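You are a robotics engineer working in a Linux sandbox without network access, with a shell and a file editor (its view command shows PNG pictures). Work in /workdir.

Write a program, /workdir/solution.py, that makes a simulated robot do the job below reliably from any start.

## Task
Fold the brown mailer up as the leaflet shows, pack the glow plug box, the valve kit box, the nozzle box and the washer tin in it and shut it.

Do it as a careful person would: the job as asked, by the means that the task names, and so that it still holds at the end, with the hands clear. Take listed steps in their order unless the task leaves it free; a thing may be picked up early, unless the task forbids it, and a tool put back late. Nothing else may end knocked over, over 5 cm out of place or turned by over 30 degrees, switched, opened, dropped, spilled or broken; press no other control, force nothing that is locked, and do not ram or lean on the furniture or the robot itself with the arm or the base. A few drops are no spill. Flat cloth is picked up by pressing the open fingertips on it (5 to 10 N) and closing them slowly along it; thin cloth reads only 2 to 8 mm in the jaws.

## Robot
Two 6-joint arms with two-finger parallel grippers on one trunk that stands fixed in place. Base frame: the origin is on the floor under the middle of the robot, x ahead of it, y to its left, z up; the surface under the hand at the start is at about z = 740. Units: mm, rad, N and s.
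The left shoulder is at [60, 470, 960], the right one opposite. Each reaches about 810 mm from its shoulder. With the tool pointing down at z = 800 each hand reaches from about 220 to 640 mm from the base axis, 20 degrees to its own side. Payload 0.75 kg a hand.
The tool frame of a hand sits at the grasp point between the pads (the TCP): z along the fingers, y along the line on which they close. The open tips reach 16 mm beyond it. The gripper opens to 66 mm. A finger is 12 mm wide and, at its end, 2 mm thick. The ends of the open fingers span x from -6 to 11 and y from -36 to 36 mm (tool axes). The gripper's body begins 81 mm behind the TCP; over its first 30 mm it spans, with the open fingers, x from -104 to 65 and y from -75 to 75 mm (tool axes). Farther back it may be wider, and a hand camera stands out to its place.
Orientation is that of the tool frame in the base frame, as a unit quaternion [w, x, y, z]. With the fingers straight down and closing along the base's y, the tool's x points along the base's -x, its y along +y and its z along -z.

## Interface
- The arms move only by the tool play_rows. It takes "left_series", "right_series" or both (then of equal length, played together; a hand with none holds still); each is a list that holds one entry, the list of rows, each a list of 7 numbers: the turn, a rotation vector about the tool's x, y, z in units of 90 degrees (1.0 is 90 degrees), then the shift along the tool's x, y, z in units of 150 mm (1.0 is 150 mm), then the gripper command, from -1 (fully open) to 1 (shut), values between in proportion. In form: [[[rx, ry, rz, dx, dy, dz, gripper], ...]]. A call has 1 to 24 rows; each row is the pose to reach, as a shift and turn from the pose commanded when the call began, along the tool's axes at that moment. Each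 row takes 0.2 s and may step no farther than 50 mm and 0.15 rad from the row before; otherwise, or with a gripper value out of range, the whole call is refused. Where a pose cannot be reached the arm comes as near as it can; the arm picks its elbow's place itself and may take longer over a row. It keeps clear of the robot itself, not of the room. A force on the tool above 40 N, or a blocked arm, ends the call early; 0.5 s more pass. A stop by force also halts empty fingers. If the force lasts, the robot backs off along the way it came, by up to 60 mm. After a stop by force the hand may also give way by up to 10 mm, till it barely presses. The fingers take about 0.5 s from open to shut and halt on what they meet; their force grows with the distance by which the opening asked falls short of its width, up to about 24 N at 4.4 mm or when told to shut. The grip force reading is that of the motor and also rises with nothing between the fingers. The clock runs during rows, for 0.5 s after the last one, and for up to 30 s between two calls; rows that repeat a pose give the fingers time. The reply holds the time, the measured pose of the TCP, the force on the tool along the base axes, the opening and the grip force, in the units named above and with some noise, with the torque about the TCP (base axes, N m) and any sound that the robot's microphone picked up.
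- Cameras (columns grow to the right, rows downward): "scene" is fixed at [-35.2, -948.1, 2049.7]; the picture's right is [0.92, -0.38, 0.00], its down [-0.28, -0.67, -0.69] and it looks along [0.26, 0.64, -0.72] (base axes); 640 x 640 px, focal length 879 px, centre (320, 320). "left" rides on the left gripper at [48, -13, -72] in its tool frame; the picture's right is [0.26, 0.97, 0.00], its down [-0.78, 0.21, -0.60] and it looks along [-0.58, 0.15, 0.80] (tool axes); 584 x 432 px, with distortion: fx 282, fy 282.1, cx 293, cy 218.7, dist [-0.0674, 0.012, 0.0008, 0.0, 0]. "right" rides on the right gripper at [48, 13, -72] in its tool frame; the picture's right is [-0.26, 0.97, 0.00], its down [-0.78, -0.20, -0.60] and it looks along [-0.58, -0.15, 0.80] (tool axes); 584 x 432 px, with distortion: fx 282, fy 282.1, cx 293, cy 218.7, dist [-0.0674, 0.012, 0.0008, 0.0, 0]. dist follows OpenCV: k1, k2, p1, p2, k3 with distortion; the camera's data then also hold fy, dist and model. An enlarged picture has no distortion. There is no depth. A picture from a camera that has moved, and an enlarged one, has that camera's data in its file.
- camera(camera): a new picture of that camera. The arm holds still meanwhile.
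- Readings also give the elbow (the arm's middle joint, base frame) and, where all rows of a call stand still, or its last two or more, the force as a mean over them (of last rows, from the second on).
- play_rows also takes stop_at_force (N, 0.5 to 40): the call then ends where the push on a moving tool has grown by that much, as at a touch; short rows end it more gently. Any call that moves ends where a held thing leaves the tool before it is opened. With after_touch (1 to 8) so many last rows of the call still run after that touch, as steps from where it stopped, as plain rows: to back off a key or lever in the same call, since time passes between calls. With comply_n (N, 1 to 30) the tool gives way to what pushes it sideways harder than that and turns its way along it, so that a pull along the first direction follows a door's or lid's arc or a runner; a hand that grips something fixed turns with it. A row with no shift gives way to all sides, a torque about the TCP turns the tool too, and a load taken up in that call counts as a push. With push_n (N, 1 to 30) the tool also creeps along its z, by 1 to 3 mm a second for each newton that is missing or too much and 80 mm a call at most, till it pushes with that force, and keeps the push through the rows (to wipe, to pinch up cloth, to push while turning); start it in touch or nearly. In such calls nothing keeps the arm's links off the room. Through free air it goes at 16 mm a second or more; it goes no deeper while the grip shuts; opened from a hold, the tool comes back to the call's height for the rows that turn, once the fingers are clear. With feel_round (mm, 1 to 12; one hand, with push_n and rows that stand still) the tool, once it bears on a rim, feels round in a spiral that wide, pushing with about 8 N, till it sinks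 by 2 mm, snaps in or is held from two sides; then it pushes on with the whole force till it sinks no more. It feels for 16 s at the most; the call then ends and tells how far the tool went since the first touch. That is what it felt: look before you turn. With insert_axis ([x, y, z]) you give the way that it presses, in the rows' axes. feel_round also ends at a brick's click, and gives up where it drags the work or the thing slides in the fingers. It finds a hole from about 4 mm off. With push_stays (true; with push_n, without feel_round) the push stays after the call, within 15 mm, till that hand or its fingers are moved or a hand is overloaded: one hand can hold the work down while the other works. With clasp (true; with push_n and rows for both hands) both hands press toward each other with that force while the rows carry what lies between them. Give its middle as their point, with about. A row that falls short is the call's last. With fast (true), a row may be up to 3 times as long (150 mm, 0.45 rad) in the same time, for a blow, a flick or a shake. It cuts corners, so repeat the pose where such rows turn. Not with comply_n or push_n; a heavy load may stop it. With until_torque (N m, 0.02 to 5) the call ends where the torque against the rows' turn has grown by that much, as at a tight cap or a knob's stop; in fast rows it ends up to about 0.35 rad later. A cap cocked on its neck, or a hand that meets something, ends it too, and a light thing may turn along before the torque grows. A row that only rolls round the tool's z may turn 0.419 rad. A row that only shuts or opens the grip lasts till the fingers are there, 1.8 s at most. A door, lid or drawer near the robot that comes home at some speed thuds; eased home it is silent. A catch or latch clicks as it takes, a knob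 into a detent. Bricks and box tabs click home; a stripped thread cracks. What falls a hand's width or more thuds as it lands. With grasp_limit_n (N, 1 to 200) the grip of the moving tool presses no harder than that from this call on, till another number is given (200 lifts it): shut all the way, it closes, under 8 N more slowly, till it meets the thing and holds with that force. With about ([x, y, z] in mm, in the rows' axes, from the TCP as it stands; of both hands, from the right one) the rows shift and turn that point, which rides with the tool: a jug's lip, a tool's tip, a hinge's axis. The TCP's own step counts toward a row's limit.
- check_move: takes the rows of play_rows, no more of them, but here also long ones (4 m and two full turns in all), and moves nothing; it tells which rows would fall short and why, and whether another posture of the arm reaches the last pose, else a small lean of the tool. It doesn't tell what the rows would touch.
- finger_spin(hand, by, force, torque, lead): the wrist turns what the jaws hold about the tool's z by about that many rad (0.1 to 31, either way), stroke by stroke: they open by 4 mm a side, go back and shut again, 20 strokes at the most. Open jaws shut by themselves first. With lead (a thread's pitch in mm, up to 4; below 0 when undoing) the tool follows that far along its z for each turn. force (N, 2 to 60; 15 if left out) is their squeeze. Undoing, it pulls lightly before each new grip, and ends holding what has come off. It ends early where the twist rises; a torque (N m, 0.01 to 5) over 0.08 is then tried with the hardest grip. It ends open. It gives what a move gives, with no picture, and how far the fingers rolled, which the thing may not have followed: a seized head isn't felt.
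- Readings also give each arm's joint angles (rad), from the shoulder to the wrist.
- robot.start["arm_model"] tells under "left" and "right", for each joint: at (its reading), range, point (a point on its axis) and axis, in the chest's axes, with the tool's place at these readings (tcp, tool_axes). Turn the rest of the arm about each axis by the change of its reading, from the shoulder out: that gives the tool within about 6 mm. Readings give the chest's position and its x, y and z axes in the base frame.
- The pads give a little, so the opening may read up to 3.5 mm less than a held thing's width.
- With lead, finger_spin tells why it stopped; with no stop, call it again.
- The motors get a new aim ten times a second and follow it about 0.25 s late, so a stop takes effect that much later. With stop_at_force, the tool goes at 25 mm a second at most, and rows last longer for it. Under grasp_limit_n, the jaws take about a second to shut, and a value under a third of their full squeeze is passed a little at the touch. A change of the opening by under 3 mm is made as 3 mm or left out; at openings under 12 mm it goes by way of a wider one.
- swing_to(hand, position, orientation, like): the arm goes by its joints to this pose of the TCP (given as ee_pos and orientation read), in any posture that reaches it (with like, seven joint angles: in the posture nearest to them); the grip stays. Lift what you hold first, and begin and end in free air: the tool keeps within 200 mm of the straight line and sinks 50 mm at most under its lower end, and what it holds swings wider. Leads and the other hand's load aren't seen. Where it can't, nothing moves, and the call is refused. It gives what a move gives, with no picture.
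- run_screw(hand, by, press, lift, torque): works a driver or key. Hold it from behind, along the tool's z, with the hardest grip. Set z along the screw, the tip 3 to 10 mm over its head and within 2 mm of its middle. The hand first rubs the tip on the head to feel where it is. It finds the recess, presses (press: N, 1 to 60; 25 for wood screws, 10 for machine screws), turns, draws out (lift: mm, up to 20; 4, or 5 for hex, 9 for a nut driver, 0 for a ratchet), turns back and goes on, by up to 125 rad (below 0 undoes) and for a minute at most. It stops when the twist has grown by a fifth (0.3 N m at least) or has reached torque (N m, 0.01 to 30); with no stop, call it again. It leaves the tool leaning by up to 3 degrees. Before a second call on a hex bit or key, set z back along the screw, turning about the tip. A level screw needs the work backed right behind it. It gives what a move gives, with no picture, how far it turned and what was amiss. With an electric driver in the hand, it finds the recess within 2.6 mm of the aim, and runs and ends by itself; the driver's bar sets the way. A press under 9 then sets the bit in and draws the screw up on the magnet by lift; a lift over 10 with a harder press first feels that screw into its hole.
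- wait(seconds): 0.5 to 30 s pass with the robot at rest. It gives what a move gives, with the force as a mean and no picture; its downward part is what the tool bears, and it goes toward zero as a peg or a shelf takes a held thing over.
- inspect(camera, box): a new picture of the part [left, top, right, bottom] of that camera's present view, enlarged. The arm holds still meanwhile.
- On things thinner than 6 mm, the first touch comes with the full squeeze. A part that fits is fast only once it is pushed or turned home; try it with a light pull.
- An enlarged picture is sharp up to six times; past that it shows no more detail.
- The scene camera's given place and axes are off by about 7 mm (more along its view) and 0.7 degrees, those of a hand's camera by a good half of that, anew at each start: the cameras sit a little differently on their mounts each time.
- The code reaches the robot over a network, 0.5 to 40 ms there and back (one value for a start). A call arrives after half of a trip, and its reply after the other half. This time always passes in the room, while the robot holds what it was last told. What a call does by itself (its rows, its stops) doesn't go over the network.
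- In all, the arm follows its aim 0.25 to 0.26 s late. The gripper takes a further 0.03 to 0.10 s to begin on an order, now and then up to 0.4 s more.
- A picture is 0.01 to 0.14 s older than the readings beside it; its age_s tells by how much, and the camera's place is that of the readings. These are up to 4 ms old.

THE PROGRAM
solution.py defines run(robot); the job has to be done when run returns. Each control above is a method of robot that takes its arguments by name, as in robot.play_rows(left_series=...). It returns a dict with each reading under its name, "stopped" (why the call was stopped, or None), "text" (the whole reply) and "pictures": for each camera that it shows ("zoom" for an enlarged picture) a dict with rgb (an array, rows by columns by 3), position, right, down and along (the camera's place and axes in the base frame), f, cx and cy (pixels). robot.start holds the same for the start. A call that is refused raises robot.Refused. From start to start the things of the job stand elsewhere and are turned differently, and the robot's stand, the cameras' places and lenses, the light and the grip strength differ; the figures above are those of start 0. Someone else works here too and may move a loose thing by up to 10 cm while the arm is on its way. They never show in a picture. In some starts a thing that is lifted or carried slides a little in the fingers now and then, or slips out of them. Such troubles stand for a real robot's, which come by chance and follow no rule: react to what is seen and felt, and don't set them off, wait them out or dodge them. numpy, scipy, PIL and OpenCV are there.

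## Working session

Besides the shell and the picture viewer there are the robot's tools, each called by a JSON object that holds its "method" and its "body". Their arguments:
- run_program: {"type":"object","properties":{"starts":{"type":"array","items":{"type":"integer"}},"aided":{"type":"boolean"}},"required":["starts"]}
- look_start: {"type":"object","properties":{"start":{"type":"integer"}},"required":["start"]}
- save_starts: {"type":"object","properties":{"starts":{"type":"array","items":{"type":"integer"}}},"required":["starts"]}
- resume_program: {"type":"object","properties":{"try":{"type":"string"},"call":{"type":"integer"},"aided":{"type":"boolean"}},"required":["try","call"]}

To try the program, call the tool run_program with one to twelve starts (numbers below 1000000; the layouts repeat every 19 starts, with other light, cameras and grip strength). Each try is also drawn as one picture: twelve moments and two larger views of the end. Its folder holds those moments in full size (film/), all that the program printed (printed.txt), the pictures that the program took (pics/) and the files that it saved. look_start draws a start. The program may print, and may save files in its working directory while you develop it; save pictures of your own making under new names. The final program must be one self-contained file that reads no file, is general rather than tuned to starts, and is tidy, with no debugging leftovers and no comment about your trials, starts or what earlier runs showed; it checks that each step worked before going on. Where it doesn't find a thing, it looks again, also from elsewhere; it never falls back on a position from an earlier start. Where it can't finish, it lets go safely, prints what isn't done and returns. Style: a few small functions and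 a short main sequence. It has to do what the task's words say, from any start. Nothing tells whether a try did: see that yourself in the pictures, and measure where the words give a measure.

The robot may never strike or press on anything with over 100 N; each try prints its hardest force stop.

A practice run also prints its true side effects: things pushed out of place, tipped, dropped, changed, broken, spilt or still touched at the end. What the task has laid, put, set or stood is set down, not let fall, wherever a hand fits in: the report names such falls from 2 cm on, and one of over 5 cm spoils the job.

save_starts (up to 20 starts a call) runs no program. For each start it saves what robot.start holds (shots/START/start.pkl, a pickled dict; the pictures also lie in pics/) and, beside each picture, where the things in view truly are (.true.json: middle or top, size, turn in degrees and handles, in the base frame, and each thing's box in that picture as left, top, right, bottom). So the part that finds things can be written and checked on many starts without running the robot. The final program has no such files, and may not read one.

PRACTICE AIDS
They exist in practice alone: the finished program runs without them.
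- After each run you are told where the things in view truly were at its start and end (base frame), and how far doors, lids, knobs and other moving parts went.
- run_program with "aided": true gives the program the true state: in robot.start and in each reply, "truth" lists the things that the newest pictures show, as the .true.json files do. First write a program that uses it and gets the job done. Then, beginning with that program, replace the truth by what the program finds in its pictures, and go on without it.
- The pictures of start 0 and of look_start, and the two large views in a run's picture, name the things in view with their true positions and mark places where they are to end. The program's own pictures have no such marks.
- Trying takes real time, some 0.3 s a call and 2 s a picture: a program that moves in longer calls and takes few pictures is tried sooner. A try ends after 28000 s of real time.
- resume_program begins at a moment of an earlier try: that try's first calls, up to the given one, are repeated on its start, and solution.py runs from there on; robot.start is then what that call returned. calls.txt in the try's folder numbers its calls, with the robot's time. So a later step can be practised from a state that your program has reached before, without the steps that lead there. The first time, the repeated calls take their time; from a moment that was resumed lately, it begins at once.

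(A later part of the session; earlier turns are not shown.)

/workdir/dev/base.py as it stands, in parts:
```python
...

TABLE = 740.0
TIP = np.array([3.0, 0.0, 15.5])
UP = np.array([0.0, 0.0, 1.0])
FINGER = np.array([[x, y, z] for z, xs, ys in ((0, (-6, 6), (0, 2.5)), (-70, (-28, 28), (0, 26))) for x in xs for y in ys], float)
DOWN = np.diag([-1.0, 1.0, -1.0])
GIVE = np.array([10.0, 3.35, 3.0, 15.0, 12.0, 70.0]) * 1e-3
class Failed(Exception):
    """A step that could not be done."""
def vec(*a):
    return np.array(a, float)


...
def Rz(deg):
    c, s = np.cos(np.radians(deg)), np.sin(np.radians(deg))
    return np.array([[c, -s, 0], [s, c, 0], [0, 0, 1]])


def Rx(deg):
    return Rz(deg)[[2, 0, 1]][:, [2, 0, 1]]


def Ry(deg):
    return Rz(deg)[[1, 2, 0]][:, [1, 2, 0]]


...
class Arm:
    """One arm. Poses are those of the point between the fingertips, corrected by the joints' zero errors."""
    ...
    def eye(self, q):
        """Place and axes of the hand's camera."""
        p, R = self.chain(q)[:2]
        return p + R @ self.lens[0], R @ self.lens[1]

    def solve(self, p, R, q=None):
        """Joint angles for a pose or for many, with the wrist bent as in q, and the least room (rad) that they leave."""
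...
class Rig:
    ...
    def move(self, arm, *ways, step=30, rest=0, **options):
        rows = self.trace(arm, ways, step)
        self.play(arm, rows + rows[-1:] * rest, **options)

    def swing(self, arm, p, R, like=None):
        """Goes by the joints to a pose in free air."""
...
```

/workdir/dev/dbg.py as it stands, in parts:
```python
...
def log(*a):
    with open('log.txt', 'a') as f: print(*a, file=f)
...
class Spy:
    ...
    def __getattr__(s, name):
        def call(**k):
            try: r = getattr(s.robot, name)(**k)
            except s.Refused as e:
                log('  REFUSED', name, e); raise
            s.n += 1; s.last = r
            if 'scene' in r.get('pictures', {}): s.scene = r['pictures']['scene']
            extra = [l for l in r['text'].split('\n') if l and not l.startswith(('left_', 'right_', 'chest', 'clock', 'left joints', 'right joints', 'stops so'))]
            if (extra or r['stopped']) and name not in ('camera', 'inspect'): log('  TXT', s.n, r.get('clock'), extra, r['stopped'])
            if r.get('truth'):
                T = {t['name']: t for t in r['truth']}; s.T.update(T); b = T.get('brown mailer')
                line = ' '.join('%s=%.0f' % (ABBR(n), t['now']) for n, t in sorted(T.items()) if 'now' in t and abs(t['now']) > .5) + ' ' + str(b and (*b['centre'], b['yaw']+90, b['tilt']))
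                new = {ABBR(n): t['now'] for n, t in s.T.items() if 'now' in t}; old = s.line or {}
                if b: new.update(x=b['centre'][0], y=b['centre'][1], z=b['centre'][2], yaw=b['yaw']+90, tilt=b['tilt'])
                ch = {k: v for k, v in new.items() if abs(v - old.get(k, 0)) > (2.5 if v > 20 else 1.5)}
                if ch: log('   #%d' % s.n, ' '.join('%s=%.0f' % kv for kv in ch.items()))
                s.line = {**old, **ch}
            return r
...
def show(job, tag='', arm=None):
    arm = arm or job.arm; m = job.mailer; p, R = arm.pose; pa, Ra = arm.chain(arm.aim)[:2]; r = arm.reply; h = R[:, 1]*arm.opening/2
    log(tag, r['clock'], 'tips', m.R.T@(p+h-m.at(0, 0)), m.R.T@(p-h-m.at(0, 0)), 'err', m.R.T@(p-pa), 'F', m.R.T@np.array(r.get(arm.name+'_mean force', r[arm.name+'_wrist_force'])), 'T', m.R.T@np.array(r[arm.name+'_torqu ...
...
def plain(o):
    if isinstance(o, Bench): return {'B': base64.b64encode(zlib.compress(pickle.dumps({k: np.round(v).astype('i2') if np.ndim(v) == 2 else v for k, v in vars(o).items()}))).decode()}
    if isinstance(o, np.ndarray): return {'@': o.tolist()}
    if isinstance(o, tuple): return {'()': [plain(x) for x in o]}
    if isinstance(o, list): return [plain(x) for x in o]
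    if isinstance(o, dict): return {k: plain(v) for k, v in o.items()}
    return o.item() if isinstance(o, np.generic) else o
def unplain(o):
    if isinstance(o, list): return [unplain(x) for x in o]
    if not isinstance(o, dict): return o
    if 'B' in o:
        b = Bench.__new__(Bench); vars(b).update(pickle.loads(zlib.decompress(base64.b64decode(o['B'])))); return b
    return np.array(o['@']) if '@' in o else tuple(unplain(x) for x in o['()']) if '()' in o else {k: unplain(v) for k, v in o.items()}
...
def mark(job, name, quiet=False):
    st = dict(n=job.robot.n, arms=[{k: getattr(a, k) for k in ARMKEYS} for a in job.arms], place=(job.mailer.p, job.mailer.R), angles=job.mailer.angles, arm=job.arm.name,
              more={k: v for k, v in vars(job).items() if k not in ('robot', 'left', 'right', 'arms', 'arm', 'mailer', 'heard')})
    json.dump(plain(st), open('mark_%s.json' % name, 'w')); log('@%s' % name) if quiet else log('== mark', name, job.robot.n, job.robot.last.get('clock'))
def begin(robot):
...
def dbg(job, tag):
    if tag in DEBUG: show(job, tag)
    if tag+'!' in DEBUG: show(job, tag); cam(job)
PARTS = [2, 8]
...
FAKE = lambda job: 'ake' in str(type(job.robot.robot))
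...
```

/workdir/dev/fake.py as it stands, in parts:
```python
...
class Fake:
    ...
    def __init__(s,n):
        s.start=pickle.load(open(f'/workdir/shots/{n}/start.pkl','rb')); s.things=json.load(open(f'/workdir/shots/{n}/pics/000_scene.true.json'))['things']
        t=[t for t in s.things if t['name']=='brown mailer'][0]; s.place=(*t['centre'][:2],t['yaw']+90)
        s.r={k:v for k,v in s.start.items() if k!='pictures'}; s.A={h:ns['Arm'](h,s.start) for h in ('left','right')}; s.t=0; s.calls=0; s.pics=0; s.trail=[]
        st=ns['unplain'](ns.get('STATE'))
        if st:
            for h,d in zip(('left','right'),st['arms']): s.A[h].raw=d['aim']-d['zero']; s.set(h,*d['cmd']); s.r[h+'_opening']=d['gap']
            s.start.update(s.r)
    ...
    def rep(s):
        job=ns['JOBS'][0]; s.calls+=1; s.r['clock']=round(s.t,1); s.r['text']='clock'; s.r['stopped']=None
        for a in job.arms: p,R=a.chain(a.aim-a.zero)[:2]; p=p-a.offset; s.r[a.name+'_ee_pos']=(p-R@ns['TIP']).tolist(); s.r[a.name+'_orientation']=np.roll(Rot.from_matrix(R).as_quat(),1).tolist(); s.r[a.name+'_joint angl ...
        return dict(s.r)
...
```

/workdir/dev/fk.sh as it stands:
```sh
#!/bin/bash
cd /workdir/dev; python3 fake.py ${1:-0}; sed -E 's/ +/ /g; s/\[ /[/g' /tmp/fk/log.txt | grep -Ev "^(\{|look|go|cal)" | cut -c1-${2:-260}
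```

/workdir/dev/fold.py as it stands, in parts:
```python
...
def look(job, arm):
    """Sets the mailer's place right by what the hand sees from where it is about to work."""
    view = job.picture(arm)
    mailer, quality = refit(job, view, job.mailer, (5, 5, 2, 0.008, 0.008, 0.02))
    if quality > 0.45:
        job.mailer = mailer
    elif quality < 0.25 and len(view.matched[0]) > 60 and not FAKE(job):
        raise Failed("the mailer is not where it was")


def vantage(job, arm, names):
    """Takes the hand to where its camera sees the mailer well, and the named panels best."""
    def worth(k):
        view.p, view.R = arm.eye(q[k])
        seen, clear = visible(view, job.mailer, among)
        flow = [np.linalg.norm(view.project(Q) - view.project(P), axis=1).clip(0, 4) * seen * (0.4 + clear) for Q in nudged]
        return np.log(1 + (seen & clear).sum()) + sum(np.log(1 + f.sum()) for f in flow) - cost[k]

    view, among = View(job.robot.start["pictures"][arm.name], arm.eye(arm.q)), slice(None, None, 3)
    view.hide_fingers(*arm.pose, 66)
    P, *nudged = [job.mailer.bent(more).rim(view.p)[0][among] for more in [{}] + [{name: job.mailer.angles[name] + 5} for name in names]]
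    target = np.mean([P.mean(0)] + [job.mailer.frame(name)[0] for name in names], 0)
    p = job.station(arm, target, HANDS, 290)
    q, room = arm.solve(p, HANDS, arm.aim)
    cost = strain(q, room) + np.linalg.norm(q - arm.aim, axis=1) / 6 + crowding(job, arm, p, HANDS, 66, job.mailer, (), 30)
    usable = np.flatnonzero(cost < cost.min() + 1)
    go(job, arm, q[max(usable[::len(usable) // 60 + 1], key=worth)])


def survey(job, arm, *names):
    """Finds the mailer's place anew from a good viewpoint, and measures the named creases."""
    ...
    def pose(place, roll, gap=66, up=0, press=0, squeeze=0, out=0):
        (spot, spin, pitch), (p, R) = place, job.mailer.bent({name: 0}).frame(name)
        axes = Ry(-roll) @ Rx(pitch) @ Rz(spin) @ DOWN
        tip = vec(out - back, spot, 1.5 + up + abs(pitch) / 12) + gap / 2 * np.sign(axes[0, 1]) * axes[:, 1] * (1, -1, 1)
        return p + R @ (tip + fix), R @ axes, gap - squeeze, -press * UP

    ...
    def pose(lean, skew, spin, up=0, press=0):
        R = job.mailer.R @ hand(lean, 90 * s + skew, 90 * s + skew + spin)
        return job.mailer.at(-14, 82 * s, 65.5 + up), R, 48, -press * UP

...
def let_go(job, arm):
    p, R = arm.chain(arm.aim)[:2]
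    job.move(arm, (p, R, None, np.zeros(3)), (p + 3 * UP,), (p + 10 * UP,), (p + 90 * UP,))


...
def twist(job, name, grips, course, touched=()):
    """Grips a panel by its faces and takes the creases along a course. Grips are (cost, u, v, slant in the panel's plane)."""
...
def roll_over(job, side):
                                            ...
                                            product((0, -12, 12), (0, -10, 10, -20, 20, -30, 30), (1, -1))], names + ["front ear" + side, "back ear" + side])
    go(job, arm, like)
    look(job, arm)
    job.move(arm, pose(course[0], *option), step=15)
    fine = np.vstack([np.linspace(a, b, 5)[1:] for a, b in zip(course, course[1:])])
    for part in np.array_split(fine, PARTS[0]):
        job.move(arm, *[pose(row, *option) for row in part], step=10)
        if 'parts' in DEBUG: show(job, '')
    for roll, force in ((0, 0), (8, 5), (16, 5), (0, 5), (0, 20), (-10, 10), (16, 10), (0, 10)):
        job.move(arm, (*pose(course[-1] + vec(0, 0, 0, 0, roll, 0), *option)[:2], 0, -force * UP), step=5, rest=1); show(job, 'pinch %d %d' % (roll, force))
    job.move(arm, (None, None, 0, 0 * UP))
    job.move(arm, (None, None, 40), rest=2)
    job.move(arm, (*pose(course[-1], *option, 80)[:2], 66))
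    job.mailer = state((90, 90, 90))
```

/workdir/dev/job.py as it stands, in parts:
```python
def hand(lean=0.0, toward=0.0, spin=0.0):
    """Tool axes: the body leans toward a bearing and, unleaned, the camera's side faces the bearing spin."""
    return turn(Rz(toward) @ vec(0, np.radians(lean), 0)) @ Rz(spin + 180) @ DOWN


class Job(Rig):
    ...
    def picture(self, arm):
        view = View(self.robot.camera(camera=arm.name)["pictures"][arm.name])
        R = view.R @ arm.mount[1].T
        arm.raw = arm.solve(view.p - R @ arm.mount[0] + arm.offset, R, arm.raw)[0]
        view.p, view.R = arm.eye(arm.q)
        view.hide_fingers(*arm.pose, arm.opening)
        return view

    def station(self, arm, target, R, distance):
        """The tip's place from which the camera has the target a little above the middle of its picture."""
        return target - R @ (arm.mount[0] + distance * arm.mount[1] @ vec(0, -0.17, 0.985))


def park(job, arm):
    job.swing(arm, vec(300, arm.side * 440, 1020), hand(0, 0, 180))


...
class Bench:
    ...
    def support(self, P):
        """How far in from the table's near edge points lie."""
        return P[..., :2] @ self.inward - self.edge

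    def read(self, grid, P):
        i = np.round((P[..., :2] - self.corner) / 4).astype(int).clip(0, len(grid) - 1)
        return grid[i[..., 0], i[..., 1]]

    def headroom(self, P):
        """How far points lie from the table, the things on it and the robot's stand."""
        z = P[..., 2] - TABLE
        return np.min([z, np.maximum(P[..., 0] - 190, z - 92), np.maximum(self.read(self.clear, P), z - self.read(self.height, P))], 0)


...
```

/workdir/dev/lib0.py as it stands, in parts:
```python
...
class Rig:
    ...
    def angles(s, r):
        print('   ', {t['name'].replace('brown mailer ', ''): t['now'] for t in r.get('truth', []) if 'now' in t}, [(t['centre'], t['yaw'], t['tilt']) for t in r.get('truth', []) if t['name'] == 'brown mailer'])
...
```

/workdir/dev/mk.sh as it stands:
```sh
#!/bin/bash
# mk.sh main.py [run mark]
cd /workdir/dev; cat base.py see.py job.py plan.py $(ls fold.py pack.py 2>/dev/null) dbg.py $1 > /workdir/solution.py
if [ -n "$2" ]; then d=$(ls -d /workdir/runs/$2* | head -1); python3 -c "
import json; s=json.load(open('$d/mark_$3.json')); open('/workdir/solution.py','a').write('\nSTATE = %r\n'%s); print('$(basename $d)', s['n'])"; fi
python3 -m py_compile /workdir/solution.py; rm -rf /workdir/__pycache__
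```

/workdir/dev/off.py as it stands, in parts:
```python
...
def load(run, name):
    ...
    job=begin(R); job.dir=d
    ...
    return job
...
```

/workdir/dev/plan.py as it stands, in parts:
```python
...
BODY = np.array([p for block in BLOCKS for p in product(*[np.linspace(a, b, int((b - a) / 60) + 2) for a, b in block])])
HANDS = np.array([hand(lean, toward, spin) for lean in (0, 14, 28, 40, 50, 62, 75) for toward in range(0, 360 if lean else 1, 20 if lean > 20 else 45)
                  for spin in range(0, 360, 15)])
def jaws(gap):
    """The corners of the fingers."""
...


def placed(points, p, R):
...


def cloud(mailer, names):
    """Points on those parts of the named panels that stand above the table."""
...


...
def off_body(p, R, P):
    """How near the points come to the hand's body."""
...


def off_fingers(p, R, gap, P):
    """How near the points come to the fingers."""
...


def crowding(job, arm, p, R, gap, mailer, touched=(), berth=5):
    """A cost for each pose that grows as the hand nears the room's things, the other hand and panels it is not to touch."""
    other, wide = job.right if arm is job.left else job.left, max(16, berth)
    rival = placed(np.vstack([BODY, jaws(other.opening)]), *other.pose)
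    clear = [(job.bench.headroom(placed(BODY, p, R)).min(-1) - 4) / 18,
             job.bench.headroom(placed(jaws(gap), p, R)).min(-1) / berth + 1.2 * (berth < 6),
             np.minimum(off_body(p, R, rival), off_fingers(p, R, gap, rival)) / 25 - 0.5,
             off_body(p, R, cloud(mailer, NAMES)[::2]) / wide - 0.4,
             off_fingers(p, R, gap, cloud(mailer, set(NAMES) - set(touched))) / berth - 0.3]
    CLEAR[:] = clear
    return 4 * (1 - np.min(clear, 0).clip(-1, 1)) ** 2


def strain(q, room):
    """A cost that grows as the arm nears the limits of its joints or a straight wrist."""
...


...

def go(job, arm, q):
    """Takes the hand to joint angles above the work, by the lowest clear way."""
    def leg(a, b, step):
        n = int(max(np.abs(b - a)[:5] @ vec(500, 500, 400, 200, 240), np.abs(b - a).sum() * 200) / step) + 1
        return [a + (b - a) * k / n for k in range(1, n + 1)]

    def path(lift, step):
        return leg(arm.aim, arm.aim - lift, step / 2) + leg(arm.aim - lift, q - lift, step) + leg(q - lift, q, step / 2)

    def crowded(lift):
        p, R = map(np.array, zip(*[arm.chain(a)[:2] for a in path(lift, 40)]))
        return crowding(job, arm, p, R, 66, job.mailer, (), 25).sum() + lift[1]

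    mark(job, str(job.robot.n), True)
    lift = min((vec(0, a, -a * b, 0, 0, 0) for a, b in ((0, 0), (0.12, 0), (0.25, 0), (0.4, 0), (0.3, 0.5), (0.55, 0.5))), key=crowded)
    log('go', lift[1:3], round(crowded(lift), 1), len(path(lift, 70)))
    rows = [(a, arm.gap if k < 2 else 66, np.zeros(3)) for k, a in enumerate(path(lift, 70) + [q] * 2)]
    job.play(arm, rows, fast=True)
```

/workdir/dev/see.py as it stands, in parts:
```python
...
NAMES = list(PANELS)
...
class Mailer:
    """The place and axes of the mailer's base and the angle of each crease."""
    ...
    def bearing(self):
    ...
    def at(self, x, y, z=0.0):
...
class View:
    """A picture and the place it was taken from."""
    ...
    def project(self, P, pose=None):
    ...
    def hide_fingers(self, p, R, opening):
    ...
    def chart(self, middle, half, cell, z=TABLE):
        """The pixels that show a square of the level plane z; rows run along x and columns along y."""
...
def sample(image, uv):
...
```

View /workdir/pics/m.png

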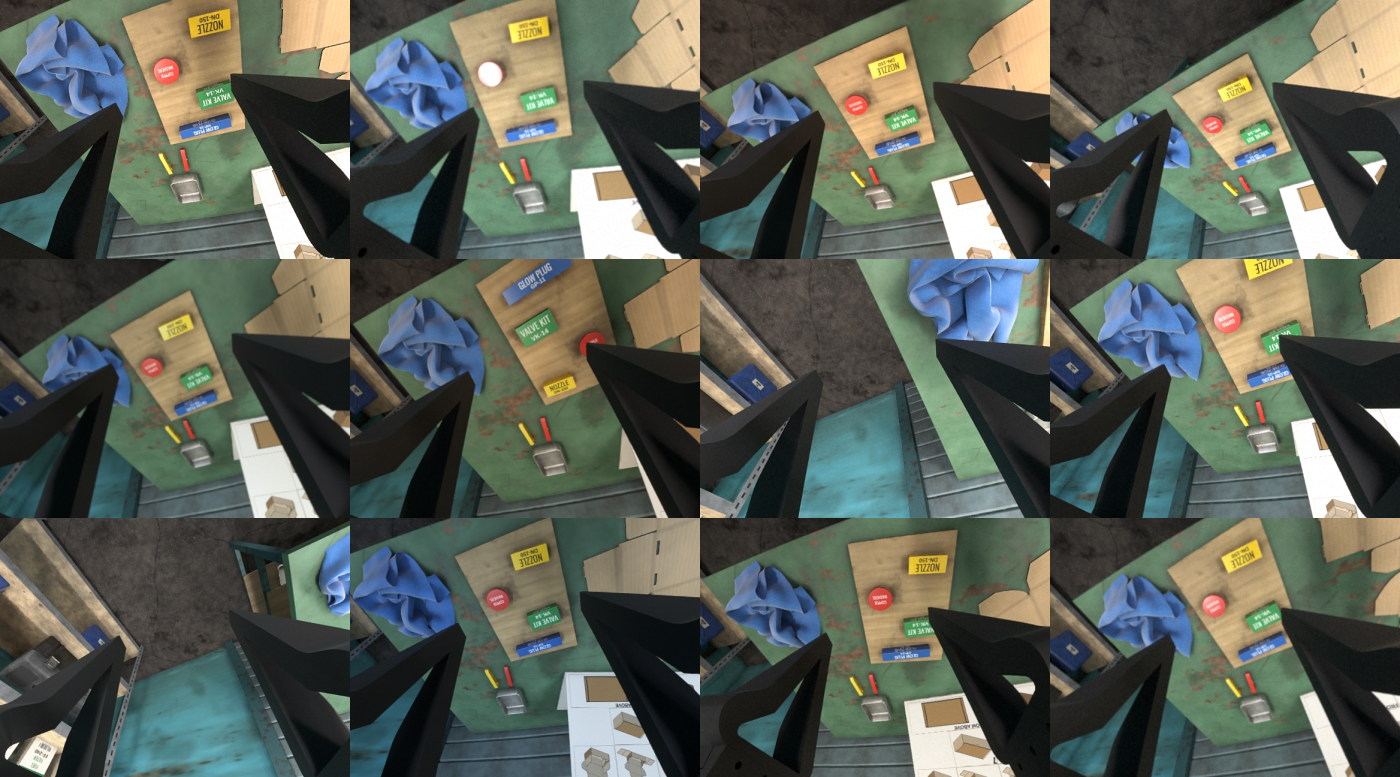

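```bash
cd /workdir/dev; git -C . status >/dev/null 2>&1 || true; cp pack.py sides.py
cat > items.py <<'EOF'


class Thing:
    """A thing to pack: its size and hue, where it enters the box and ends (x, y), its turn there and the hand's roll."""

    def __init__(self, name, size, hue, entry, end, turned, roll):
        self.name, self.size, self.hue, self.round = name, vec(*size), hue, size[0] == size[1]
        self.entry, self.end, self.turned, self.roll = entry, end, turned, roll
        self.p, self.bearing = None, 0.0

    def rim(self, bearing):
        """Points round its outline, from its middle."""
        ring = WAYS if self.round else vec((1, 1), (1, -1), (-1, 1), (-1, -1))
        return ring * self.size[:2] / 2 @ Rz(bearing)[:2, :2].T


WAYS = np.array([Rz(a)[:2, 0] for a in range(0, 360, 10)])
THINGS = (("nozzle box", (58, 26, 20), 50, (-12, -50), (-12, -50), 0, -10), ("valve kit box", (62, 36, 18), 137, (-11, 46), (-11, 46), 0, 10),
          ("glow plug box", (104, 22, 20), 219, (15, 0), (15, 0), 90, -22), ("washer tin", (43, 43, 18), 3, (-19, -3), (5, -3), 0, 0))


def match(thing, hull, eye):
    """Lays a thing's silhouette on an outline in the plane of its top: the miss, its middle and its bearing."""
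    rims = np.array([thing.rim(bearing) for bearing in range(0, 180, 180 if thing.round else 2)])
    middles, reach = np.tile(hull.mean(0), (len(rims), 1)), (hull @ WAYS.T).max(0)
    for _ in range(3):
        top = rims + middles[:, None]
        foot = eye[:2] + (top - eye[:2]) * eye[2] / (eye[2] + thing.size[2])
        miss = reach - (np.hstack([top, foot]) @ WAYS.T).max(1)
        middles = middles + 2 * miss @ WAYS / len(WAYS)
    miss = miss.std(1) + np.abs(miss.mean(1)) / 2
    return miss.min(), *middles[miss.argmin()], 2.0 * miss.argmin()


def spot(view, thing, near, half, floor=BOARD):
    """Finds a thing by its colour and outline round a place, on the board or else lower down, and notes where it is."""
    uv, found = view.chart(near, half, 1, floor + thing.size[2]), [(2.2,)]
    hue, colour, light = cv2.cvtColor(sample(view.rgb - 8, uv), cv2.COLOR_RGB2HSV).transpose(2, 0, 1)
    fitting = (np.abs((hue - thing.hue + 180) % 360 - 180) < 20) & (light > 25) & (sample(view.free, uv) > 0.5)
    for least in (0.35, 0.45, 0.55, 0.65):
        for contour in cv2.findContours((fitting & (colour > least)).astype("u1"), cv2.RETR_LIST, cv2.CHAIN_APPROX_SIMPLE)[0]:
            hull = cv2.convexHull(contour)
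            if cv2.contourArea(contour, True) < 0 and 0.8 < cv2.contourArea(hull) / thing.size[:2].prod() < 2.8:
                found.append(match(thing, hull[:, 0, ::-1] + vec(*near[:2]) - half, view.p - (floor + thing.size[2]) * UP))
    miss, *place = min(found); LAST[:] = sorted(round(f[0], 1) for f in found)
    if place:
        thing.p, thing.bearing = vec(*place[:2], floor + thing.size[2] / 2), place[2]
        around = sample(view.red, view.project(thing.p + np.c_[WAYS * (thing.size[:2] / 2 + 14), WAYS[:, 0] * 0] @ Rz(thing.bearing).T))
        if floor == BOARD and (around < 0).mean() > 0.6:
            return spot(view, thing, thing.p, 110, TABLE)
    return bool(place)
EOF
sed -i 's/^TABLE = 740.0/TABLE, BOARD = 740.0, 752.0/' base.py; echo "LAST = []" >> dbg.py
sed -i 's/\$(ls fold.py pack.py 2>\/dev\/null)/fold.py sides.py items.py $(ls pack.py lid.py 2>\/dev\/null | sort -r)/' mk.sh; rm pack.py; cat mk.sh | sed -n 3p
cat > t9.py <<'EOF'
import pickle,time
exec(''.join(open(f).read() for f in 'base.py see.py job.py plan.py items.py dbg.py'.split()))
for n in range(19):
    s=pickle.load(open(f'/workdir/shots/{n}/start.pkl','rb')); a=Arm('right',s); v=View(s['pictures']['right']); v.hide_fingers(*a.pose,66)
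    T={t['name']:t for t in json.load(open(f'/workdir/shots/{n}/pics/000_right.true.json'))['things']}; out=[]; t0=time.process_time()
    for row in THINGS:
        th=Thing(*row); ok=spot(v,th,(430,-100),300); t=T.get(th.name)
        out.append('%s %s'%(LAST[0], ((th.p-t['centre']).round().astype(int), int((th.bearing-t['yaw']+90)%180-90)*(not th.round)) if ok and t else 'FALSE' if ok else 'miss' if t else '-'))
    print(n,' | '.join(out).replace('array','').replace('  ',' '),round(time.process_time()-t0,1))
EOF
python3 t9.py | sed -E 's/[()]//g; s/, +/,/g; s/\[ +/[/g'
```

```text
cd /workdir/dev; cat base.py see.py job.py plan.py fold.py sides.py items.py $(ls pack.py lid.py 2>/dev/null | sort -r) dbg.py $1 > /workdir/solution.py
0 0.4 [-3,-6,0],-3 | 2.2 miss | 2.2 miss | 0.7 [-7,-9,0],0 0.1
1 0.5 [10,3,0],5 | 2.2 miss | 2.2 miss | 2.2 miss 0.1
2 1.5 [-15,-4,0],-1 | 2.2 miss | 2.2 miss | 1.7 [-13,-5,0],0 0.1
3 0.7 [-9,7,0],3 | 2.2 miss | 2.2 miss | 2.2 miss 0.1
4 1.0 [-2,-7,0],-2 | 2.2 miss | 2.2 miss | 1.1 [2,-12,0],0 0.1
5 0.7 [1,-13,0],-3 | 2.2 [3,-10,0],-3 | 2.2 miss | 1.3 [5,-12,0],0 0.1
6 1.2 [25,5,0],1 | 2.2 miss | 2.2 miss | 2.2 miss 0.1
7 2.2 miss | 2.2 miss | 2.2 miss | 2.2 miss 0.1
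8 2.2 miss | 2.2 miss | 2.2 miss | 0.7 [-23,9,0],0 0.1
9 2.2 miss | 2.2 miss | 2.2 miss | 2.2 miss 0.1
10 0.6 [-17,-5,0],-2 | 2.2 miss | 2.0 [-19,-16,0],-4 | 1.3 [-19,-12,0],0 0.1
11 0.7 [3,-16,0],0 | 2.2 miss | 2.2 miss | 1.3 [7,-14,0],0 0.1
12 0.7 [-5,15,0],3 | 2.2 miss | 2.2 miss | 1.3 [-5,16,0],0 0.1
13 0.8 [2,0,0],0 | 2.2 miss | 2.2 miss | 0.9 [5,-1,0],0 0.1
14 2.2 miss | 2.2 miss | 2.2 miss | 1.3 [-25,-25,0],0 0.1
15 2.2 miss | 2.2 miss | 2.2 miss | 2.2 miss 0.1
16 0.9 [-15,13,0],-3 | 2.2 miss | 2.2 miss | 1.3 [-16,10,0],0 0.1
17 1.0 [5,4,0],0 | 2.2 miss | 2.2 miss | 1.2 [11,2,0],0 0.1
18 0.7 [3,-15,0],2 | 2.2 miss | 2.2 miss | 1.4 [7,-13,0],0 0.1
```

```bash
cd /workdir/dev; cat > t10.py <<'EOF'
import pickle,time
exec(''.join(open(f).read() for f in 'base.py see.py job.py plan.py items.py dbg.py'.split()))
rows=[]
for n in (1,3,6,10,13):
    s=pickle.load(open(f'/workdir/shots/{n}/start.pkl','rb')); a=Arm('right',s); v=View(s['pictures']['right']); v.hide_fingers(*a.pose,66)
    T={t['name']:t for t in json.load(open(f'/workdir/shots/{n}/pics/000_right.true.json'))['things']}
    rgb=sample(v.rgb-8,v.chart(T['spares board']['centre'],140,1,771)); h,c,l=cv2.cvtColor(rgb,cv2.COLOR_RGB2HSV).transpose(2,0,1)
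    print(n,[(np.percentile(h[m],[5,50,95]).round(),np.percentile(c[m],[20,50,80]).round(2).tolist()) for m in ((abs(h-135)<35)&(c>.3),(abs(h-220)<35)&(c>.3))])
    rows.append(np.vstack([rgb[...,::-1].astype('u1'),cv2.applyColorMap((c*255).clip(0,255).astype('u1'),cv2.COLORMAP_TURBO)]))
cv2.imwrite('/workdir/pics/m.png',np.hstack(rows))
EOF
python3 t10.py | sed -E 's/array//g; s/(0\.[0-9][0-9])[0-9]+/\1/g'
```

```text
1 [(([110., 135., 137.]), [0.35, 0.42, 0.48]), (([214., 217., 221.]), [0.48, 0.58, 0.61])]
3 [(([106., 132., 135.]), [0.36, 0.42, 0.48]), (([210., 216., 223.]), [0.44, 0.54, 0.59])]
6 [(([104., 115., 125.]), [0.31, 0.34, 0.42]), (([212., 218., 222.]), [0.38, 0.49, 0.55])]
10 [(([140., 155., 158.]), [0.31, 0.32, 0.35]), (([217., 219., 224.]), [0.43, 0.56, 0.72])]
13 [(([107., 131., 134.]), [0.36, 0.42, 0.49]), (([212., 216., 222.]), [0.45, 0.56, 0.59])]
```

View /workdir/pics/m.png

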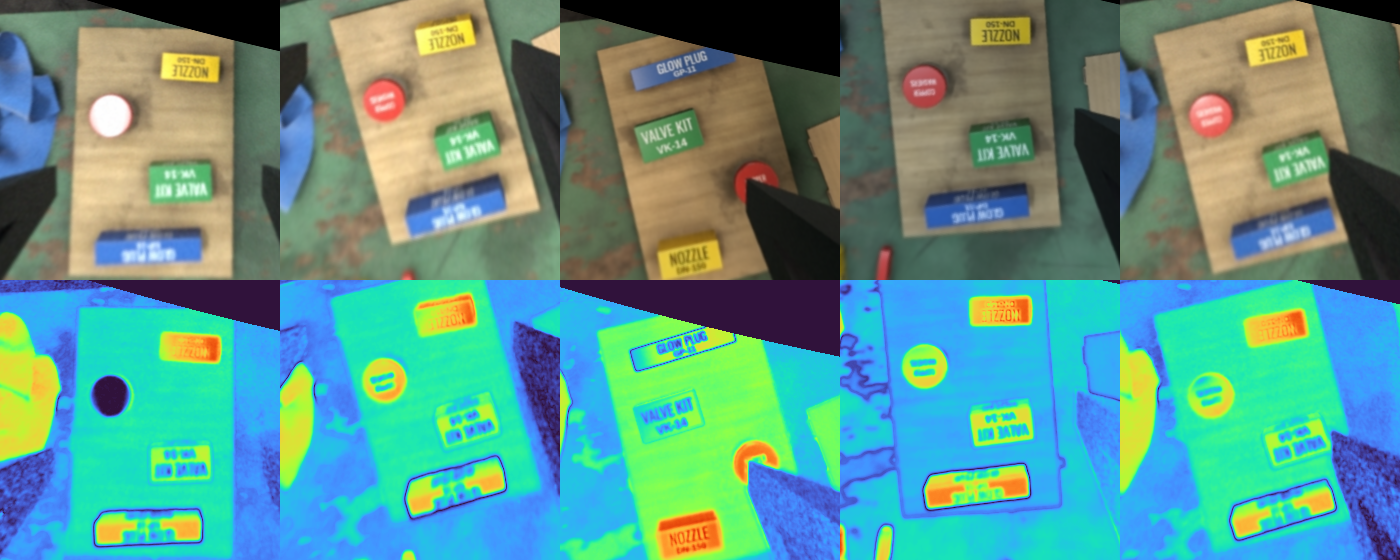

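```bash
cd /workdir/dev; python3 - <<'EOF'
s=open('items.py').read()
s=s.replace('20), 50, (','20), (36, 72), (').replace('18), 137, (','18), (85, 175), (').replace('20), 219, (','20), (195, 255), (').replace('18), 3, (','18), (-25, 16), (')
s=s.replace("(np.abs((hue - thing.hue + 180) % 360 - 180) < 20)","((hue - thing.hue[0]) % 360 < np.ptp(thing.hue))")
s=s.replace("""    for least in (0.35, 0.45, 0.55, 0.65):
        for contour in cv2.findContours((fitting & (colour > least)).astype("u1"), cv2.RETR_LIST, cv2.CHAIN_APPROX_SIMPLE)[0]:""","""    for least in np.arange(0.15, 0.75, 0.07):
        mask = cv2.morphologyEx((fitting & (colour > least)).astype("u1"), cv2.MORPH_CLOSE, np.ones((7, 7)))
        for contour in cv2.findContours(mask, cv2.RETR_LIST, cv2.CHAIN_APPROX_SIMPLE)[0]:""")
open('items.py','w').write(s)
EOF
python3 t9.py | sed -E 's/[()]//g; s/, +/,/g; s/\[ +/[/g'; tail -5 /workdir/runs/075_start0/log.txt | cut -c1-250; grep -m1 '#' /workdir/runs/075_start0/log.txt
```

```text
0 0.4 [-3,-6,0],-3 | 2.2 miss | 2.0 [-6,-16,0],-3 | 1.1 [-7,-9,0],0 0.2
1 0.7 [10,3,0],5 | 1.8 [15,13,0],5 | 1.9 [21,17,0],5 | 2.2 miss 0.2
2 0.8 [-13,-5,0],1 | 2.2 miss | 2.2 miss | 2.2 miss 0.2
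3 0.8 [-9,6,0],3 | 2.2 miss | 2.2 miss | 2.2 miss 0.1
4 1.3 [-2,-8,0],-2 | 1.6 [2,-8,0],0 | 1.7 [5,-10,0],0 | 1.7 [2,-12,0],0 0.2
5 1.0 [2,-14,0],-1 | 1.2 [3,-9,0],-3 | 2.2 miss | 2.2 miss 0.1
6 1.1 [25,5,0],1 | 1.2 [17,5,0],-1 | 2.2 miss | 2.2 miss 0.2
7 2.2 miss | 2.2 miss | 2.2 miss | 2.2 miss 0.1
8 2.2 miss | 2.2 miss | 2.2 miss | 2.2 miss 0.1
9 2.2 miss | 2.2 miss | 2.2 miss | 2.2 miss 0.1
10 0.6 [-17,-5,0],-2 | 1.1 [-17,-13,0],-4 | 1.4 [-19,-16,0],-4 | 1.2 [-20,-12,0],0 0.2
11 0.7 [3,-16,0],2 | 2.2 miss | 2.2 miss | 1.8 [6,-14,0],0 0.1
12 0.6 [-5,15,0],1 | 2.2 miss | 2.2 miss | 2.2 miss 0.2
13 0.8 [2,0,0],2 | 2.2 miss | 2.2 miss | 1.4 [5,-1,0],0 0.2
14 0.7 [-19,-22,0],-4 | 2.2 miss | 2.2 miss | 1.9 [-25,-25,0],0 0.2
15 2.2 miss | 2.2 miss | 2.2 miss | 2.2 miss 0.1
16 1.0 [-14,12,0],-1 | 2.2 miss | 2.2 miss | 2.2 miss 0.2
17 1.0 [5,4,0],0 | 2.2 miss | 1.8 [15,4,0],0 | 1.5 [11,2,0],0 0.2
18 0.6 [3,-15,0],2 | 2.2 [1,-11,0],2 | 2.2 miss | 1.9 [7,-13,0],0 0.2
thread 0.58 [(0.2, 14, -162, 51), (0.2, 14, -162, 51)]
@448
go [ 0.1 -0. ] 0.7 8
look 0.53 73 [-0.4 -1.5 -1.4] 0.5
== mark box 453 979.6
   #431 LWT=95 LOW=90 RIW=22 FW=91 BW=89 RWT=43 x=378 y=176 z=742 yaw=160
```

```bash
cd /workdir/dev; cat > t10.py <<'EOF'
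import pickle,time
exec(''.join(open(f).read() for f in 'base.py see.py job.py plan.py items.py dbg.py'.split()))
rows=[]; M=match
def match(th,hull,eye):
    r=M(th,hull,eye); ALL.append((r,hull,eye)); return r
for n in (2,3,12,13,16):
    s=pickle.load(open(f'/workdir/shots/{n}/start.pkl','rb')); a=Arm('right',s); v=View(s['pictures']['right']); v.hide_fingers(*a.pose,66)
    T={t['name']:t for t in json.load(open(f'/workdir/shots/{n}/pics/000_right.true.json'))['things']}; c=vec(*T['spares board']['centre'][:2])
    im=np.ascontiguousarray(sample(v.rgb-8,v.chart(c,140,1,771))[...,::-1].astype('u1')); im[sample(v.free,v.chart(c,140,1,771))<.5]=0
    for row in THINGS:
        th=Thing(*row); ALL=[]; spot(v,th,c,140)
        if ALL:
            r,h,e=min(ALL,key=lambda a:a[0][0]); print(n,th.name[:5],round(r[0],1),end='; ')
            cv2.polylines(im,[(h-c+140)[:,::-1].round().astype('i4')],True,(255,255,0))
            top=th.rim(r[3])+r[1:3]; f=e[:2]+(top-e[:2])*e[2]/(e[2]+th.size[2])
            cv2.polylines(im,[cv2.convexHull((np.vstack([top,f])-c+140)[:,::-1].round().astype('i4').copy())],True,(255,0,255))
    rows.append(im)
cv2.imwrite('/workdir/pics/m.png',np.hstack(rows))
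EOF
python3 t10.py
```

```text
2 nozzl 0.8; 2 valve 3.0; 2 glow  3.3; 3 nozzl 0.8; 3 valve 2.4; 3 glow  3.1; 12 nozzl 0.6; 12 valve 10.2; 12 glow  2.7; 13 nozzl 0.8; 13 valve 4.9; 13 glow  3.1; 13 washe 1.4; 16 nozzl 1.0; 16 valve 2.5; 16 glow  2.9; 
```

View /workdir/pics/m.png

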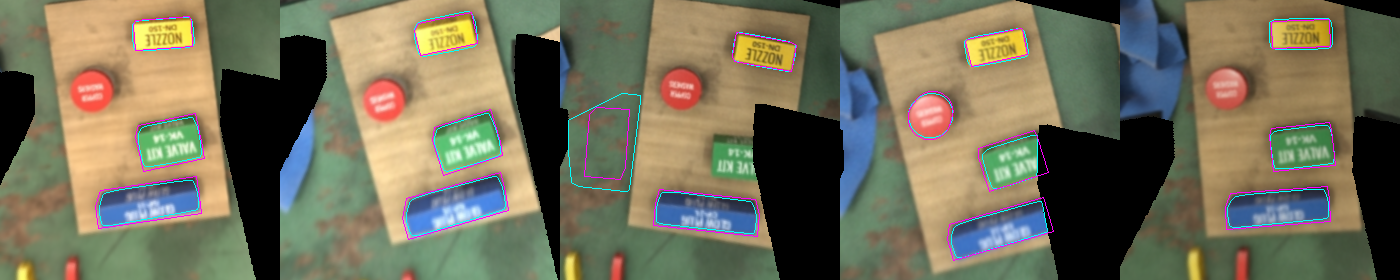

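```bash
cd /workdir/dev; python3 - <<'EOF'
s=open('items.py').read()
s=s.replace("0.8 < cv2.contourArea(hull)","0.55 < cv2.contourArea(hull)").replace("np.abs(miss.mean(1)) / 2","np.abs(miss.mean(1) + 1) / 3").replace("[(2.2,)]","[(2.5,)]")
open('items.py','w').write(s)
s=open('plan.py').read()
s=s.replace('''def go(job, arm, q):''','''def go(job, arm, q, laden=False):''').replace("job.mailer, (), 25).sum()","job.mailer, (), 25 + 25 * laden).sum()").replace("arm.gap if k < 2 else 66","arm.gap if k < 2 or laden else 66").replace("path(lift, 70) + [q] * 2","path(lift, 70 - 30 * laden) + [q] * 2")
open('plan.py','w').write(s)
s=open('fold.py').read()
a=s.index("    for roll, force in ((0, 0), (8, 5)"); b=s.index("    job.move(arm, (None, None, 0, 0 * UP))")
s=s[:a]+'''    job.heard = ""
    for _ in range(3):
        job.move(arm, *[(*pose(course[-1] + vec(0, 0, 0, 0, roll, 0), *option)[:2], 0, -force * UP) for roll, force in ((0, 0), (14, 5), (0, 10), (-10, 10), (0, 10))], step=5)
        show(job, 'pinch')
        if "click" in job.heard:
            break
'''+s[b:]
open('fold.py','w').write(s)
EOF
python3 t9.py | grep -o -E "miss|FALSE" | sort | uniq -c
cat > pack.py <<'EOF'


def hover(job, target, side):
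    """Takes the camera that gets there best over a place, a little to one side, and gives its picture."""
    def best(arm):
        p = job.station(arm, target, HANDS, 260)
        q, room = arm.solve(p, HANDS)
        aside = np.linalg.norm((p + HANDS @ arm.mount[0] - target - side)[:, :2], axis=1)
        cost = strain(q, room) + aside / 50 + np.linalg.norm(q - arm.aim, axis=1) / 6 + crowding(job, arm, p, HANDS, 66, job.mailer, (), 30, False)
        return cost.min(), arm, q[cost.argmin()]

    _, arm, q = min(map(best, job.arms), key=lambda found: found[0]); log('hover', arm.name, round(_, 1))
    make_room(job, arm)
    go(job, arm, q)
    return job.picture(arm)


def make_room(job, arm):
    other = job.right if arm is job.left else job.left
    if np.linalg.norm(other.pose[0] - REST * (1, other.side, 1)) > 30:
        park(job, other)


def find(job, thing):
    """Looks for a thing where it was last seen, then all over the table."""
    places = [vec(430, y, BOARD) for y in (-110, -280, 60)] + [job.mailer.p]
    for k, place in enumerate([thing.p] * (thing.p is not None) + places * 2):
        view = hover(job, place, Rz(140 * k) @ vec(min(25 * k, 70), 0, 0))
        seen = [other for other in job.things if spot(view, other, place, 250)]; log('find', [(t.name[:4], t.p, t.bearing) for t in seen])
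        if thing in seen:
            return
    raise Failed(f"the {thing.name} was not found")


def inside(job, thing):
    rim = (np.c_[thing.rim(thing.bearing), 0 * thing.rim(0)[:, 0]] + thing.p - job.mailer.p) @ job.mailer.R
    return (np.abs(rim[:, :2]) < (58, 86)).all()


def ease(job, arm, poses, gap, raised):
    """The cost of the easiest of some poses (own cost, position, axes, option) that are reached from straight above, and its option."""
    own, p, R = (np.array([pose[k] for pose in poses]) for k in range(3))
    cost = own + np.max([strain(*arm.solve(p + up * UP, R)) for up in (0, 85)], 0)
    cost += crowding(job, arm, p + raised * UP, R, gap, job.mailer, (), 2, False)
    return cost.min(), poses[cost.argmin()][3]


def clearings(job):
    """Level, free places that both hands reach: on the bare table, or where a packed thing stood."""
    P = np.array(list(product(range(280, 440, 20), range(-80, 121, 20), [TABLE])))
    P = [*P[np.minimum(job.bench.read(job.bench.clear, P), job.bench.support(P)) > 55], *job.vacated]
    taken = np.vstack([cloud(job.mailer, NAMES)] + [thing.p for thing in job.things if thing.p is not None])
    return [p for p in P if np.linalg.norm((taken - p)[:, :2], axis=1).min() > 85]


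def transfer(job, thing):
    """Sets a thing in the box or, where no hand reaches both, on a clearing between the hands. Tells whether it is in the box."""
    def pick(pitch, spin, roll, up=0):
        R = Rz(thing.bearing + spin) @ Rx(roll) @ Ry(pitch) @ DOWN
        return thing.p + (4 - abs(roll) / 5) * R[:, 2] + up * UP, R

    def put(pitch, spin, place, up=0, at=thing.entry):
        roll = thing.roll * (place is None)
        A = job.mailer.R @ Rz(thing.turned) @ Rx(roll) if place is None else np.eye(3)
        p, R = job.mailer.at(*at, 3) if place is None else place, A @ Rz(spin) @ Ry(pitch) @ DOWN
        return p + (np.abs(A[2]) @ thing.size / 2 + up) * UP + 4 * R[:, 2], R

    def plan(arm, pitch, places):
        spins = range(0, 360, 20 if thing.round else 180)
        a, grip = ease(job, arm, [(abs(r) / 15, *pick(pitch, s, r), (pitch, s, r)) for s in spins for r in (0, -11, 11, -22, 22)], wide, 20)
        b, goal = ease(job, arm, [(0, *put(pitch, s, p), (pitch, s, p)) for p in places for s in (spins if p is None else range(0, 360, 20))],
                       thing.size[1] + 5, 20 * (places[0] is not None))
        return a + b + abs(pitch) / 40 + 2.5 * (places[0] is not None), arm, grip, goal

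    def holds():
        return abs(arm.opening - thing.size[1] + 1) < 6

    wide, others = min(66, thing.size[1] + 24), clearings(job)
    cost, arm, grip, goal = min((plan(arm, pitch, places) for arm in job.arms for pitch in (0, -12, 12, -24, 24, -36, 36, -48, 48)
                                 for places in ([None], others) if places), key=lambda found: found[0])
    log('transfer', thing.name, round(cost, 1), arm.name, grip, goal)
    if cost > 12:
        raise Failed(f"the {thing.name} is out of reach")
    make_room(job, arm)
    go(job, arm, arm.solve(*pick(*grip, 75))[0])
    before, bearing = thing.p, thing.bearing
    if not spot(job.picture(arm), thing, before, 110) and not FAKE(job):
        log('nospot', LAST); return find(job, thing)
    thing.bearing = bearing + (thing.bearing - bearing + 90) % 180 - 90; log('close', LAST[0], thing.p - before, thing.bearing - bearing)
    if np.linalg.norm(thing.p - before) > 25 or abs(thing.bearing - bearing) > 15:
        return False
    job.move(arm, (*pick(*grip, 30), wide), pick(*grip, 12), pick(*grip), step=20, rest=1)
    job.move(arm, (None, None, 0), rest=2, grasp_limit_n=9); show(job, 'grip', arm)
    job.move(arm, pick(*grip, 10), pick(*grip, 85))
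    if holds():
        go(job, arm, arm.solve(*put(*goal, 80))[0], True)
    if holds() and goal[2] is None and not look(job, arm):
        go(job, arm, arm.solve(*pick(*grip, 85))[0], True)
        goal = (grip[0], thing.bearing + grip[1], thing.p - thing.size[2] / 2 * UP)
    if not holds():
        job.move(arm, (None, None, 66)); log('lost')
        return find(job, thing)
    job.move(arm, put(*goal, 70), put(*goal, 20), put(*goal, 8), put(*goal, 2), put(*goal, 2, thing.end), put(*goal, -1, thing.end), step=15, rest=1); show(job, 'put', arm)
    job.move(arm, (None, None, thing.size[1] + 5), rest=2)
    job.move(arm, put(*goal, 25, thing.end), put(*goal, 85), step=15, grasp_limit_n=200)
    job.vacated.append(thing.p - thing.size[2] / 2 * UP)
    thing.p, thing.bearing = put(*goal, 4, thing.end)[0], goal[1]
    return goal[2] is None


def pack(job, thing):
    if thing.p is None:
        find(job, thing)
    for _ in range(7):
        job.bench.level(thing.p)
        if inside(job, thing) or transfer(job, thing):
            return job.things.remove(thing)
    raise Failed(f"the {thing.name} could not be put in the box")


def carry(job, target):
    """Slides and turns the mailer by its front wall."""
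    d, angle = target.p - job.mailer.p, (target.bearing - job.mailer.bearing + 180) % 360 - 180
    twist(job, "front", [(abs(slant) / 40 + abs(v) / 80, 34, v, slant) for slant in (0, -15, 15) for v in (0, -30, 30)],
          {"turn": (0, angle, angle), "dx": (0, d[0], d[0]), "dy": (0, d[1], d[1])})
EOF
python3 - <<'EOF'
s=open('/workdir/dev/job.py').read()
s=s.replace("job.swing(arm, vec(300, arm.side * 440, 1020), hand(0, 0, 180))","job.swing(arm, REST * (1, arm.side, 1), hand(0, 0, 180))")
s=s.replace('''    def headroom(self, P):''','''    def level(self, p):
        """Notes that nothing higher than the board lies round a place."""
        near = np.linalg.norm(np.indices(self.height.shape).transpose(1, 2, 0) * 4 + self.corner - p[:2], axis=2) < 110
        self.height[near] = 12

    def headroom(self, P):''')
open('/workdir/dev/job.py','w').write(s)
s=open('/workdir/dev/base.py').read()
s=s.replace("UP = np.array([0.0, 0.0, 1.0])\n","UP = np.array([0.0, 0.0, 1.0])\nREST = np.array([300.0, 440.0, 1020.0])\n")
open('/workdir/dev/base.py','w').write(s)
s=open('/workdir/dev/plan.py').read()
s=s.replace("touched=(), berth=5):","touched=(), berth=5, shared=True):").replace("rival = placed(np.vstack([BODY, jaws(other.opening)]), *other.pose)","rival = placed(np.vstack([BODY, jaws(other.opening)]), *other.pose) + 9999 * (not shared)")
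open('/workdir/dev/plan.py','w').write(s)
s=open('/workdir/dev/fold.py').read()
s=s.replace('''    """Sets the mailer's place right by what the hand sees from where it is about to work."""''','''    """Sets the mailer's place right by what the hand sees from where it is. Tells whether the mailer may still be there."""''')
s=s.replace('''    elif quality < 0.25 and len(view.matched[0]) > 60 and not FAKE(job):
        raise Failed("the mailer is not where it was")
''','''    return quality > 0.25 or len(view.matched[0]) < 60 or FAKE(job)


def arrive(job, arm, q):
    go(job, arm, q)
    if not look(job, arm):
        raise Failed("the mailer is not where it was")
''')
import re
s=re.sub(r"    go\(job, arm, (.*)\)\n    look\(job, arm\)\n",r"    arrive(job, arm, \1)\n",s)
open('/workdir/dev/fold.py','w').write(s)
EOF
cat > m15.py <<'EOF'
def run(robot):
    job = begin(robot); L, Rt = job.arms; PARTS[0] = 1
    let_go(job, Rt); park(job, Rt)
    job.mailer.angles.update(front=90, back=90); job.locked += ['front', 'back']
    carry(job, Mailer(vec(370, 190, TABLE), Rz(20))); mark(job, 'c3')
    survey(job, L, 'lid')
    job.things, job.vacated = [Thing(*t) for t in THINGS], []
    for t in job.things[:]:
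        if FAKE(job): tt = [x for x in job.robot.robot.things if x['name'] == t.name][0]; t.p, t.bearing = vec(*tt['centre']), tt['yaw']
    for t in job.things[:]:
        if FAKE(job): job.robot.robot.least = t.size[1]
        pack(job, t); mark(job, t.name[:4])
    hover(job, job.mailer.p, 0); mark(job, 'packed')
EOF
python3 - <<'EOF'
s=open('/workdir/dev/dbg.py').read()
s=s.replace("    if isinstance(o, np.ndarray): return {'@'","    if isinstance(o, Thing): return {'TH': plain(vars(o))}\n    if isinstance(o, np.ndarray): return {'@'")
s=s.replace("    if 'B' in o:\n","    if 'TH' in o:\n        d = unplain(o['TH']); t = Thing(*[r for r in THINGS if r[0] == d['name']][0]); t.p, t.bearing = d['p'], d['bearing']; return t\n    if 'B' in o:\n")
s=s.replace("                ch = {k: v","                for k in ('nozzle box', 'valve kit box', 'glow plug box', 'washer tin'):\n                    if k in T: new.update({k[:2]+'x': T[k]['centre'][0], k[:2]+'y': T[k]['centre'][1], k[:2]+'z': T[k]['centre'][2], k[:2]+'t': T[k]['tilt']})\n                ch = {k: v")
open('/workdir/dev/dbg.py','w').write(s)
s=open('/workdir/dev/fake.py').read()
s=s.replace("max(s.r[a.name+'_opening'],2.5)","max(s.r[a.name+'_opening'],getattr(s,'least',2.5))")
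open('/workdir/dev/fake.py','w').write(s)
EOF
./mk.sh m15.py 075 box; time ./fk.sh 0 200 | grep -v -E "^(@|grip|put|close)"
```

```text
     23 miss
075_start0 453
0 FAILED Failed('the glow plug box could not be put in the box') [('run', 1382), ('pack', 1245)]
choose 0.0 [34, 0, 0, -1]
[-139.9 3.3 15.7]
== mark c3 465 22.2
gauge lid 0.0 58.5 -12.9
seen lid=0/None
transfer nozzle box 2.6 left (12, 180, -11) (12, 180, None)
== mark nozz 479 51.1
transfer valve kit box 3.1 right (0, 0, 0) (0, 180, array([362., -106., 752.]))
transfer valve kit box 2.7 left (12, 0, 22) (12, 180, None)
== mark valv 503 102.8
transfer glow plug box 3.8 right (-24, 180, 0) (-24, 120, array([362., -106., 752.]))
transfer glow plug box 2.9 right (0, 180, 0) (0, 200, array([320., 0., 740.]))
transfer glow plug box 2.9 right (0, 0, 0) (0, 160, array([362., -106., 752.]))
transfer glow plug box 2.9 right (0, 0, 0) (0, 200, array([320., 0., 740.]))
transfer glow plug box 2.9 right (0, 0, 0) (0, 160, array([362., -106., 752.]))
transfer glow plug box 2.9 right (0, 0, 0) (0, 200, array([320., 0., 740.]))
transfer glow plug box 2.9 right (0, 0, 0) (0, 160, array([362., -106., 752.]))
real	0m4.389s
user	0m5.385s
sys	0m0.151s
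```

```bash
cd /workdir/dev; cat > m16.py <<'EOF'
def run(robot):
    job = begin(robot); L, Rt = job.arms; job.mailer.angles.update(front=90, back=90)
    m = job.mailer = Mailer(vec(370, 190, TABLE), Rz(20), job.mailer.angles); t = Thing(*THINGS[2])
    for roll in (-10,-15,-19,-22,-26):
        for spin in (0,180):
            out=[]
            for x in (-15,-8,0,8,15,22):
                A = m.R @ Rz(90) @ Rx(roll); R = A @ Rz(spin) @ DOWN; p = m.at(x,0,3) + (np.abs(A[2]) @ t.size / 2) * UP + 4 * R[:, 2]
                out.append('%d: %.0f %.0f %.0f' % (x, off_body(p,R,cloud(m,['lid'])), off_body(p,R,cloud(m,['front'])), off_fingers(p,R,27,cloud(m,NAMES))))
            if spin: log(roll, round(float(strain(*L.solve(p,R))),1), s0, out)
            s0=round(float(strain(*L.solve(p,R))),1)
EOF
./mk.sh m16.py 075 box; ./fk.sh 0 200
```

```text
075_start0 453
ok 0 0 calls 0 pics 0 s
-10 0.0 0.6 ['-15: 9 32 -7', '-8: 3 31 -1', '0: -4 30 7', '8: -11 28 14', '15: -12 28 10', '22: -13 27 2']
-15 0.1 99.0 ['-15: 16 30 -9', '-8: 10 29 -6', '0: 4 27 1', '8: -4 24 8', '15: -8 24 15', '22: -11 22 9']
-19 0.1 99.0 ['-15: 21 29 -8', '-8: 15 27 -10', '0: 10 24 -4', '8: 2 22 4', '15: -2 20 11', '22: -8 18 13']
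-22 0.1 99.0 ['-15: 25 28 -7', '-8: 19 26 -10', '0: 14 23 -7', '8: 6 20 1', '15: 3 18 7', '22: -4 16 13']
-26 0.1 0.6 ['-15: 29 28 -7', '-8: 26 24 -9', '0: 19 21 -11', '8: 12 17 -3', '15: 9 15 3', '22: 2 12 9']
```

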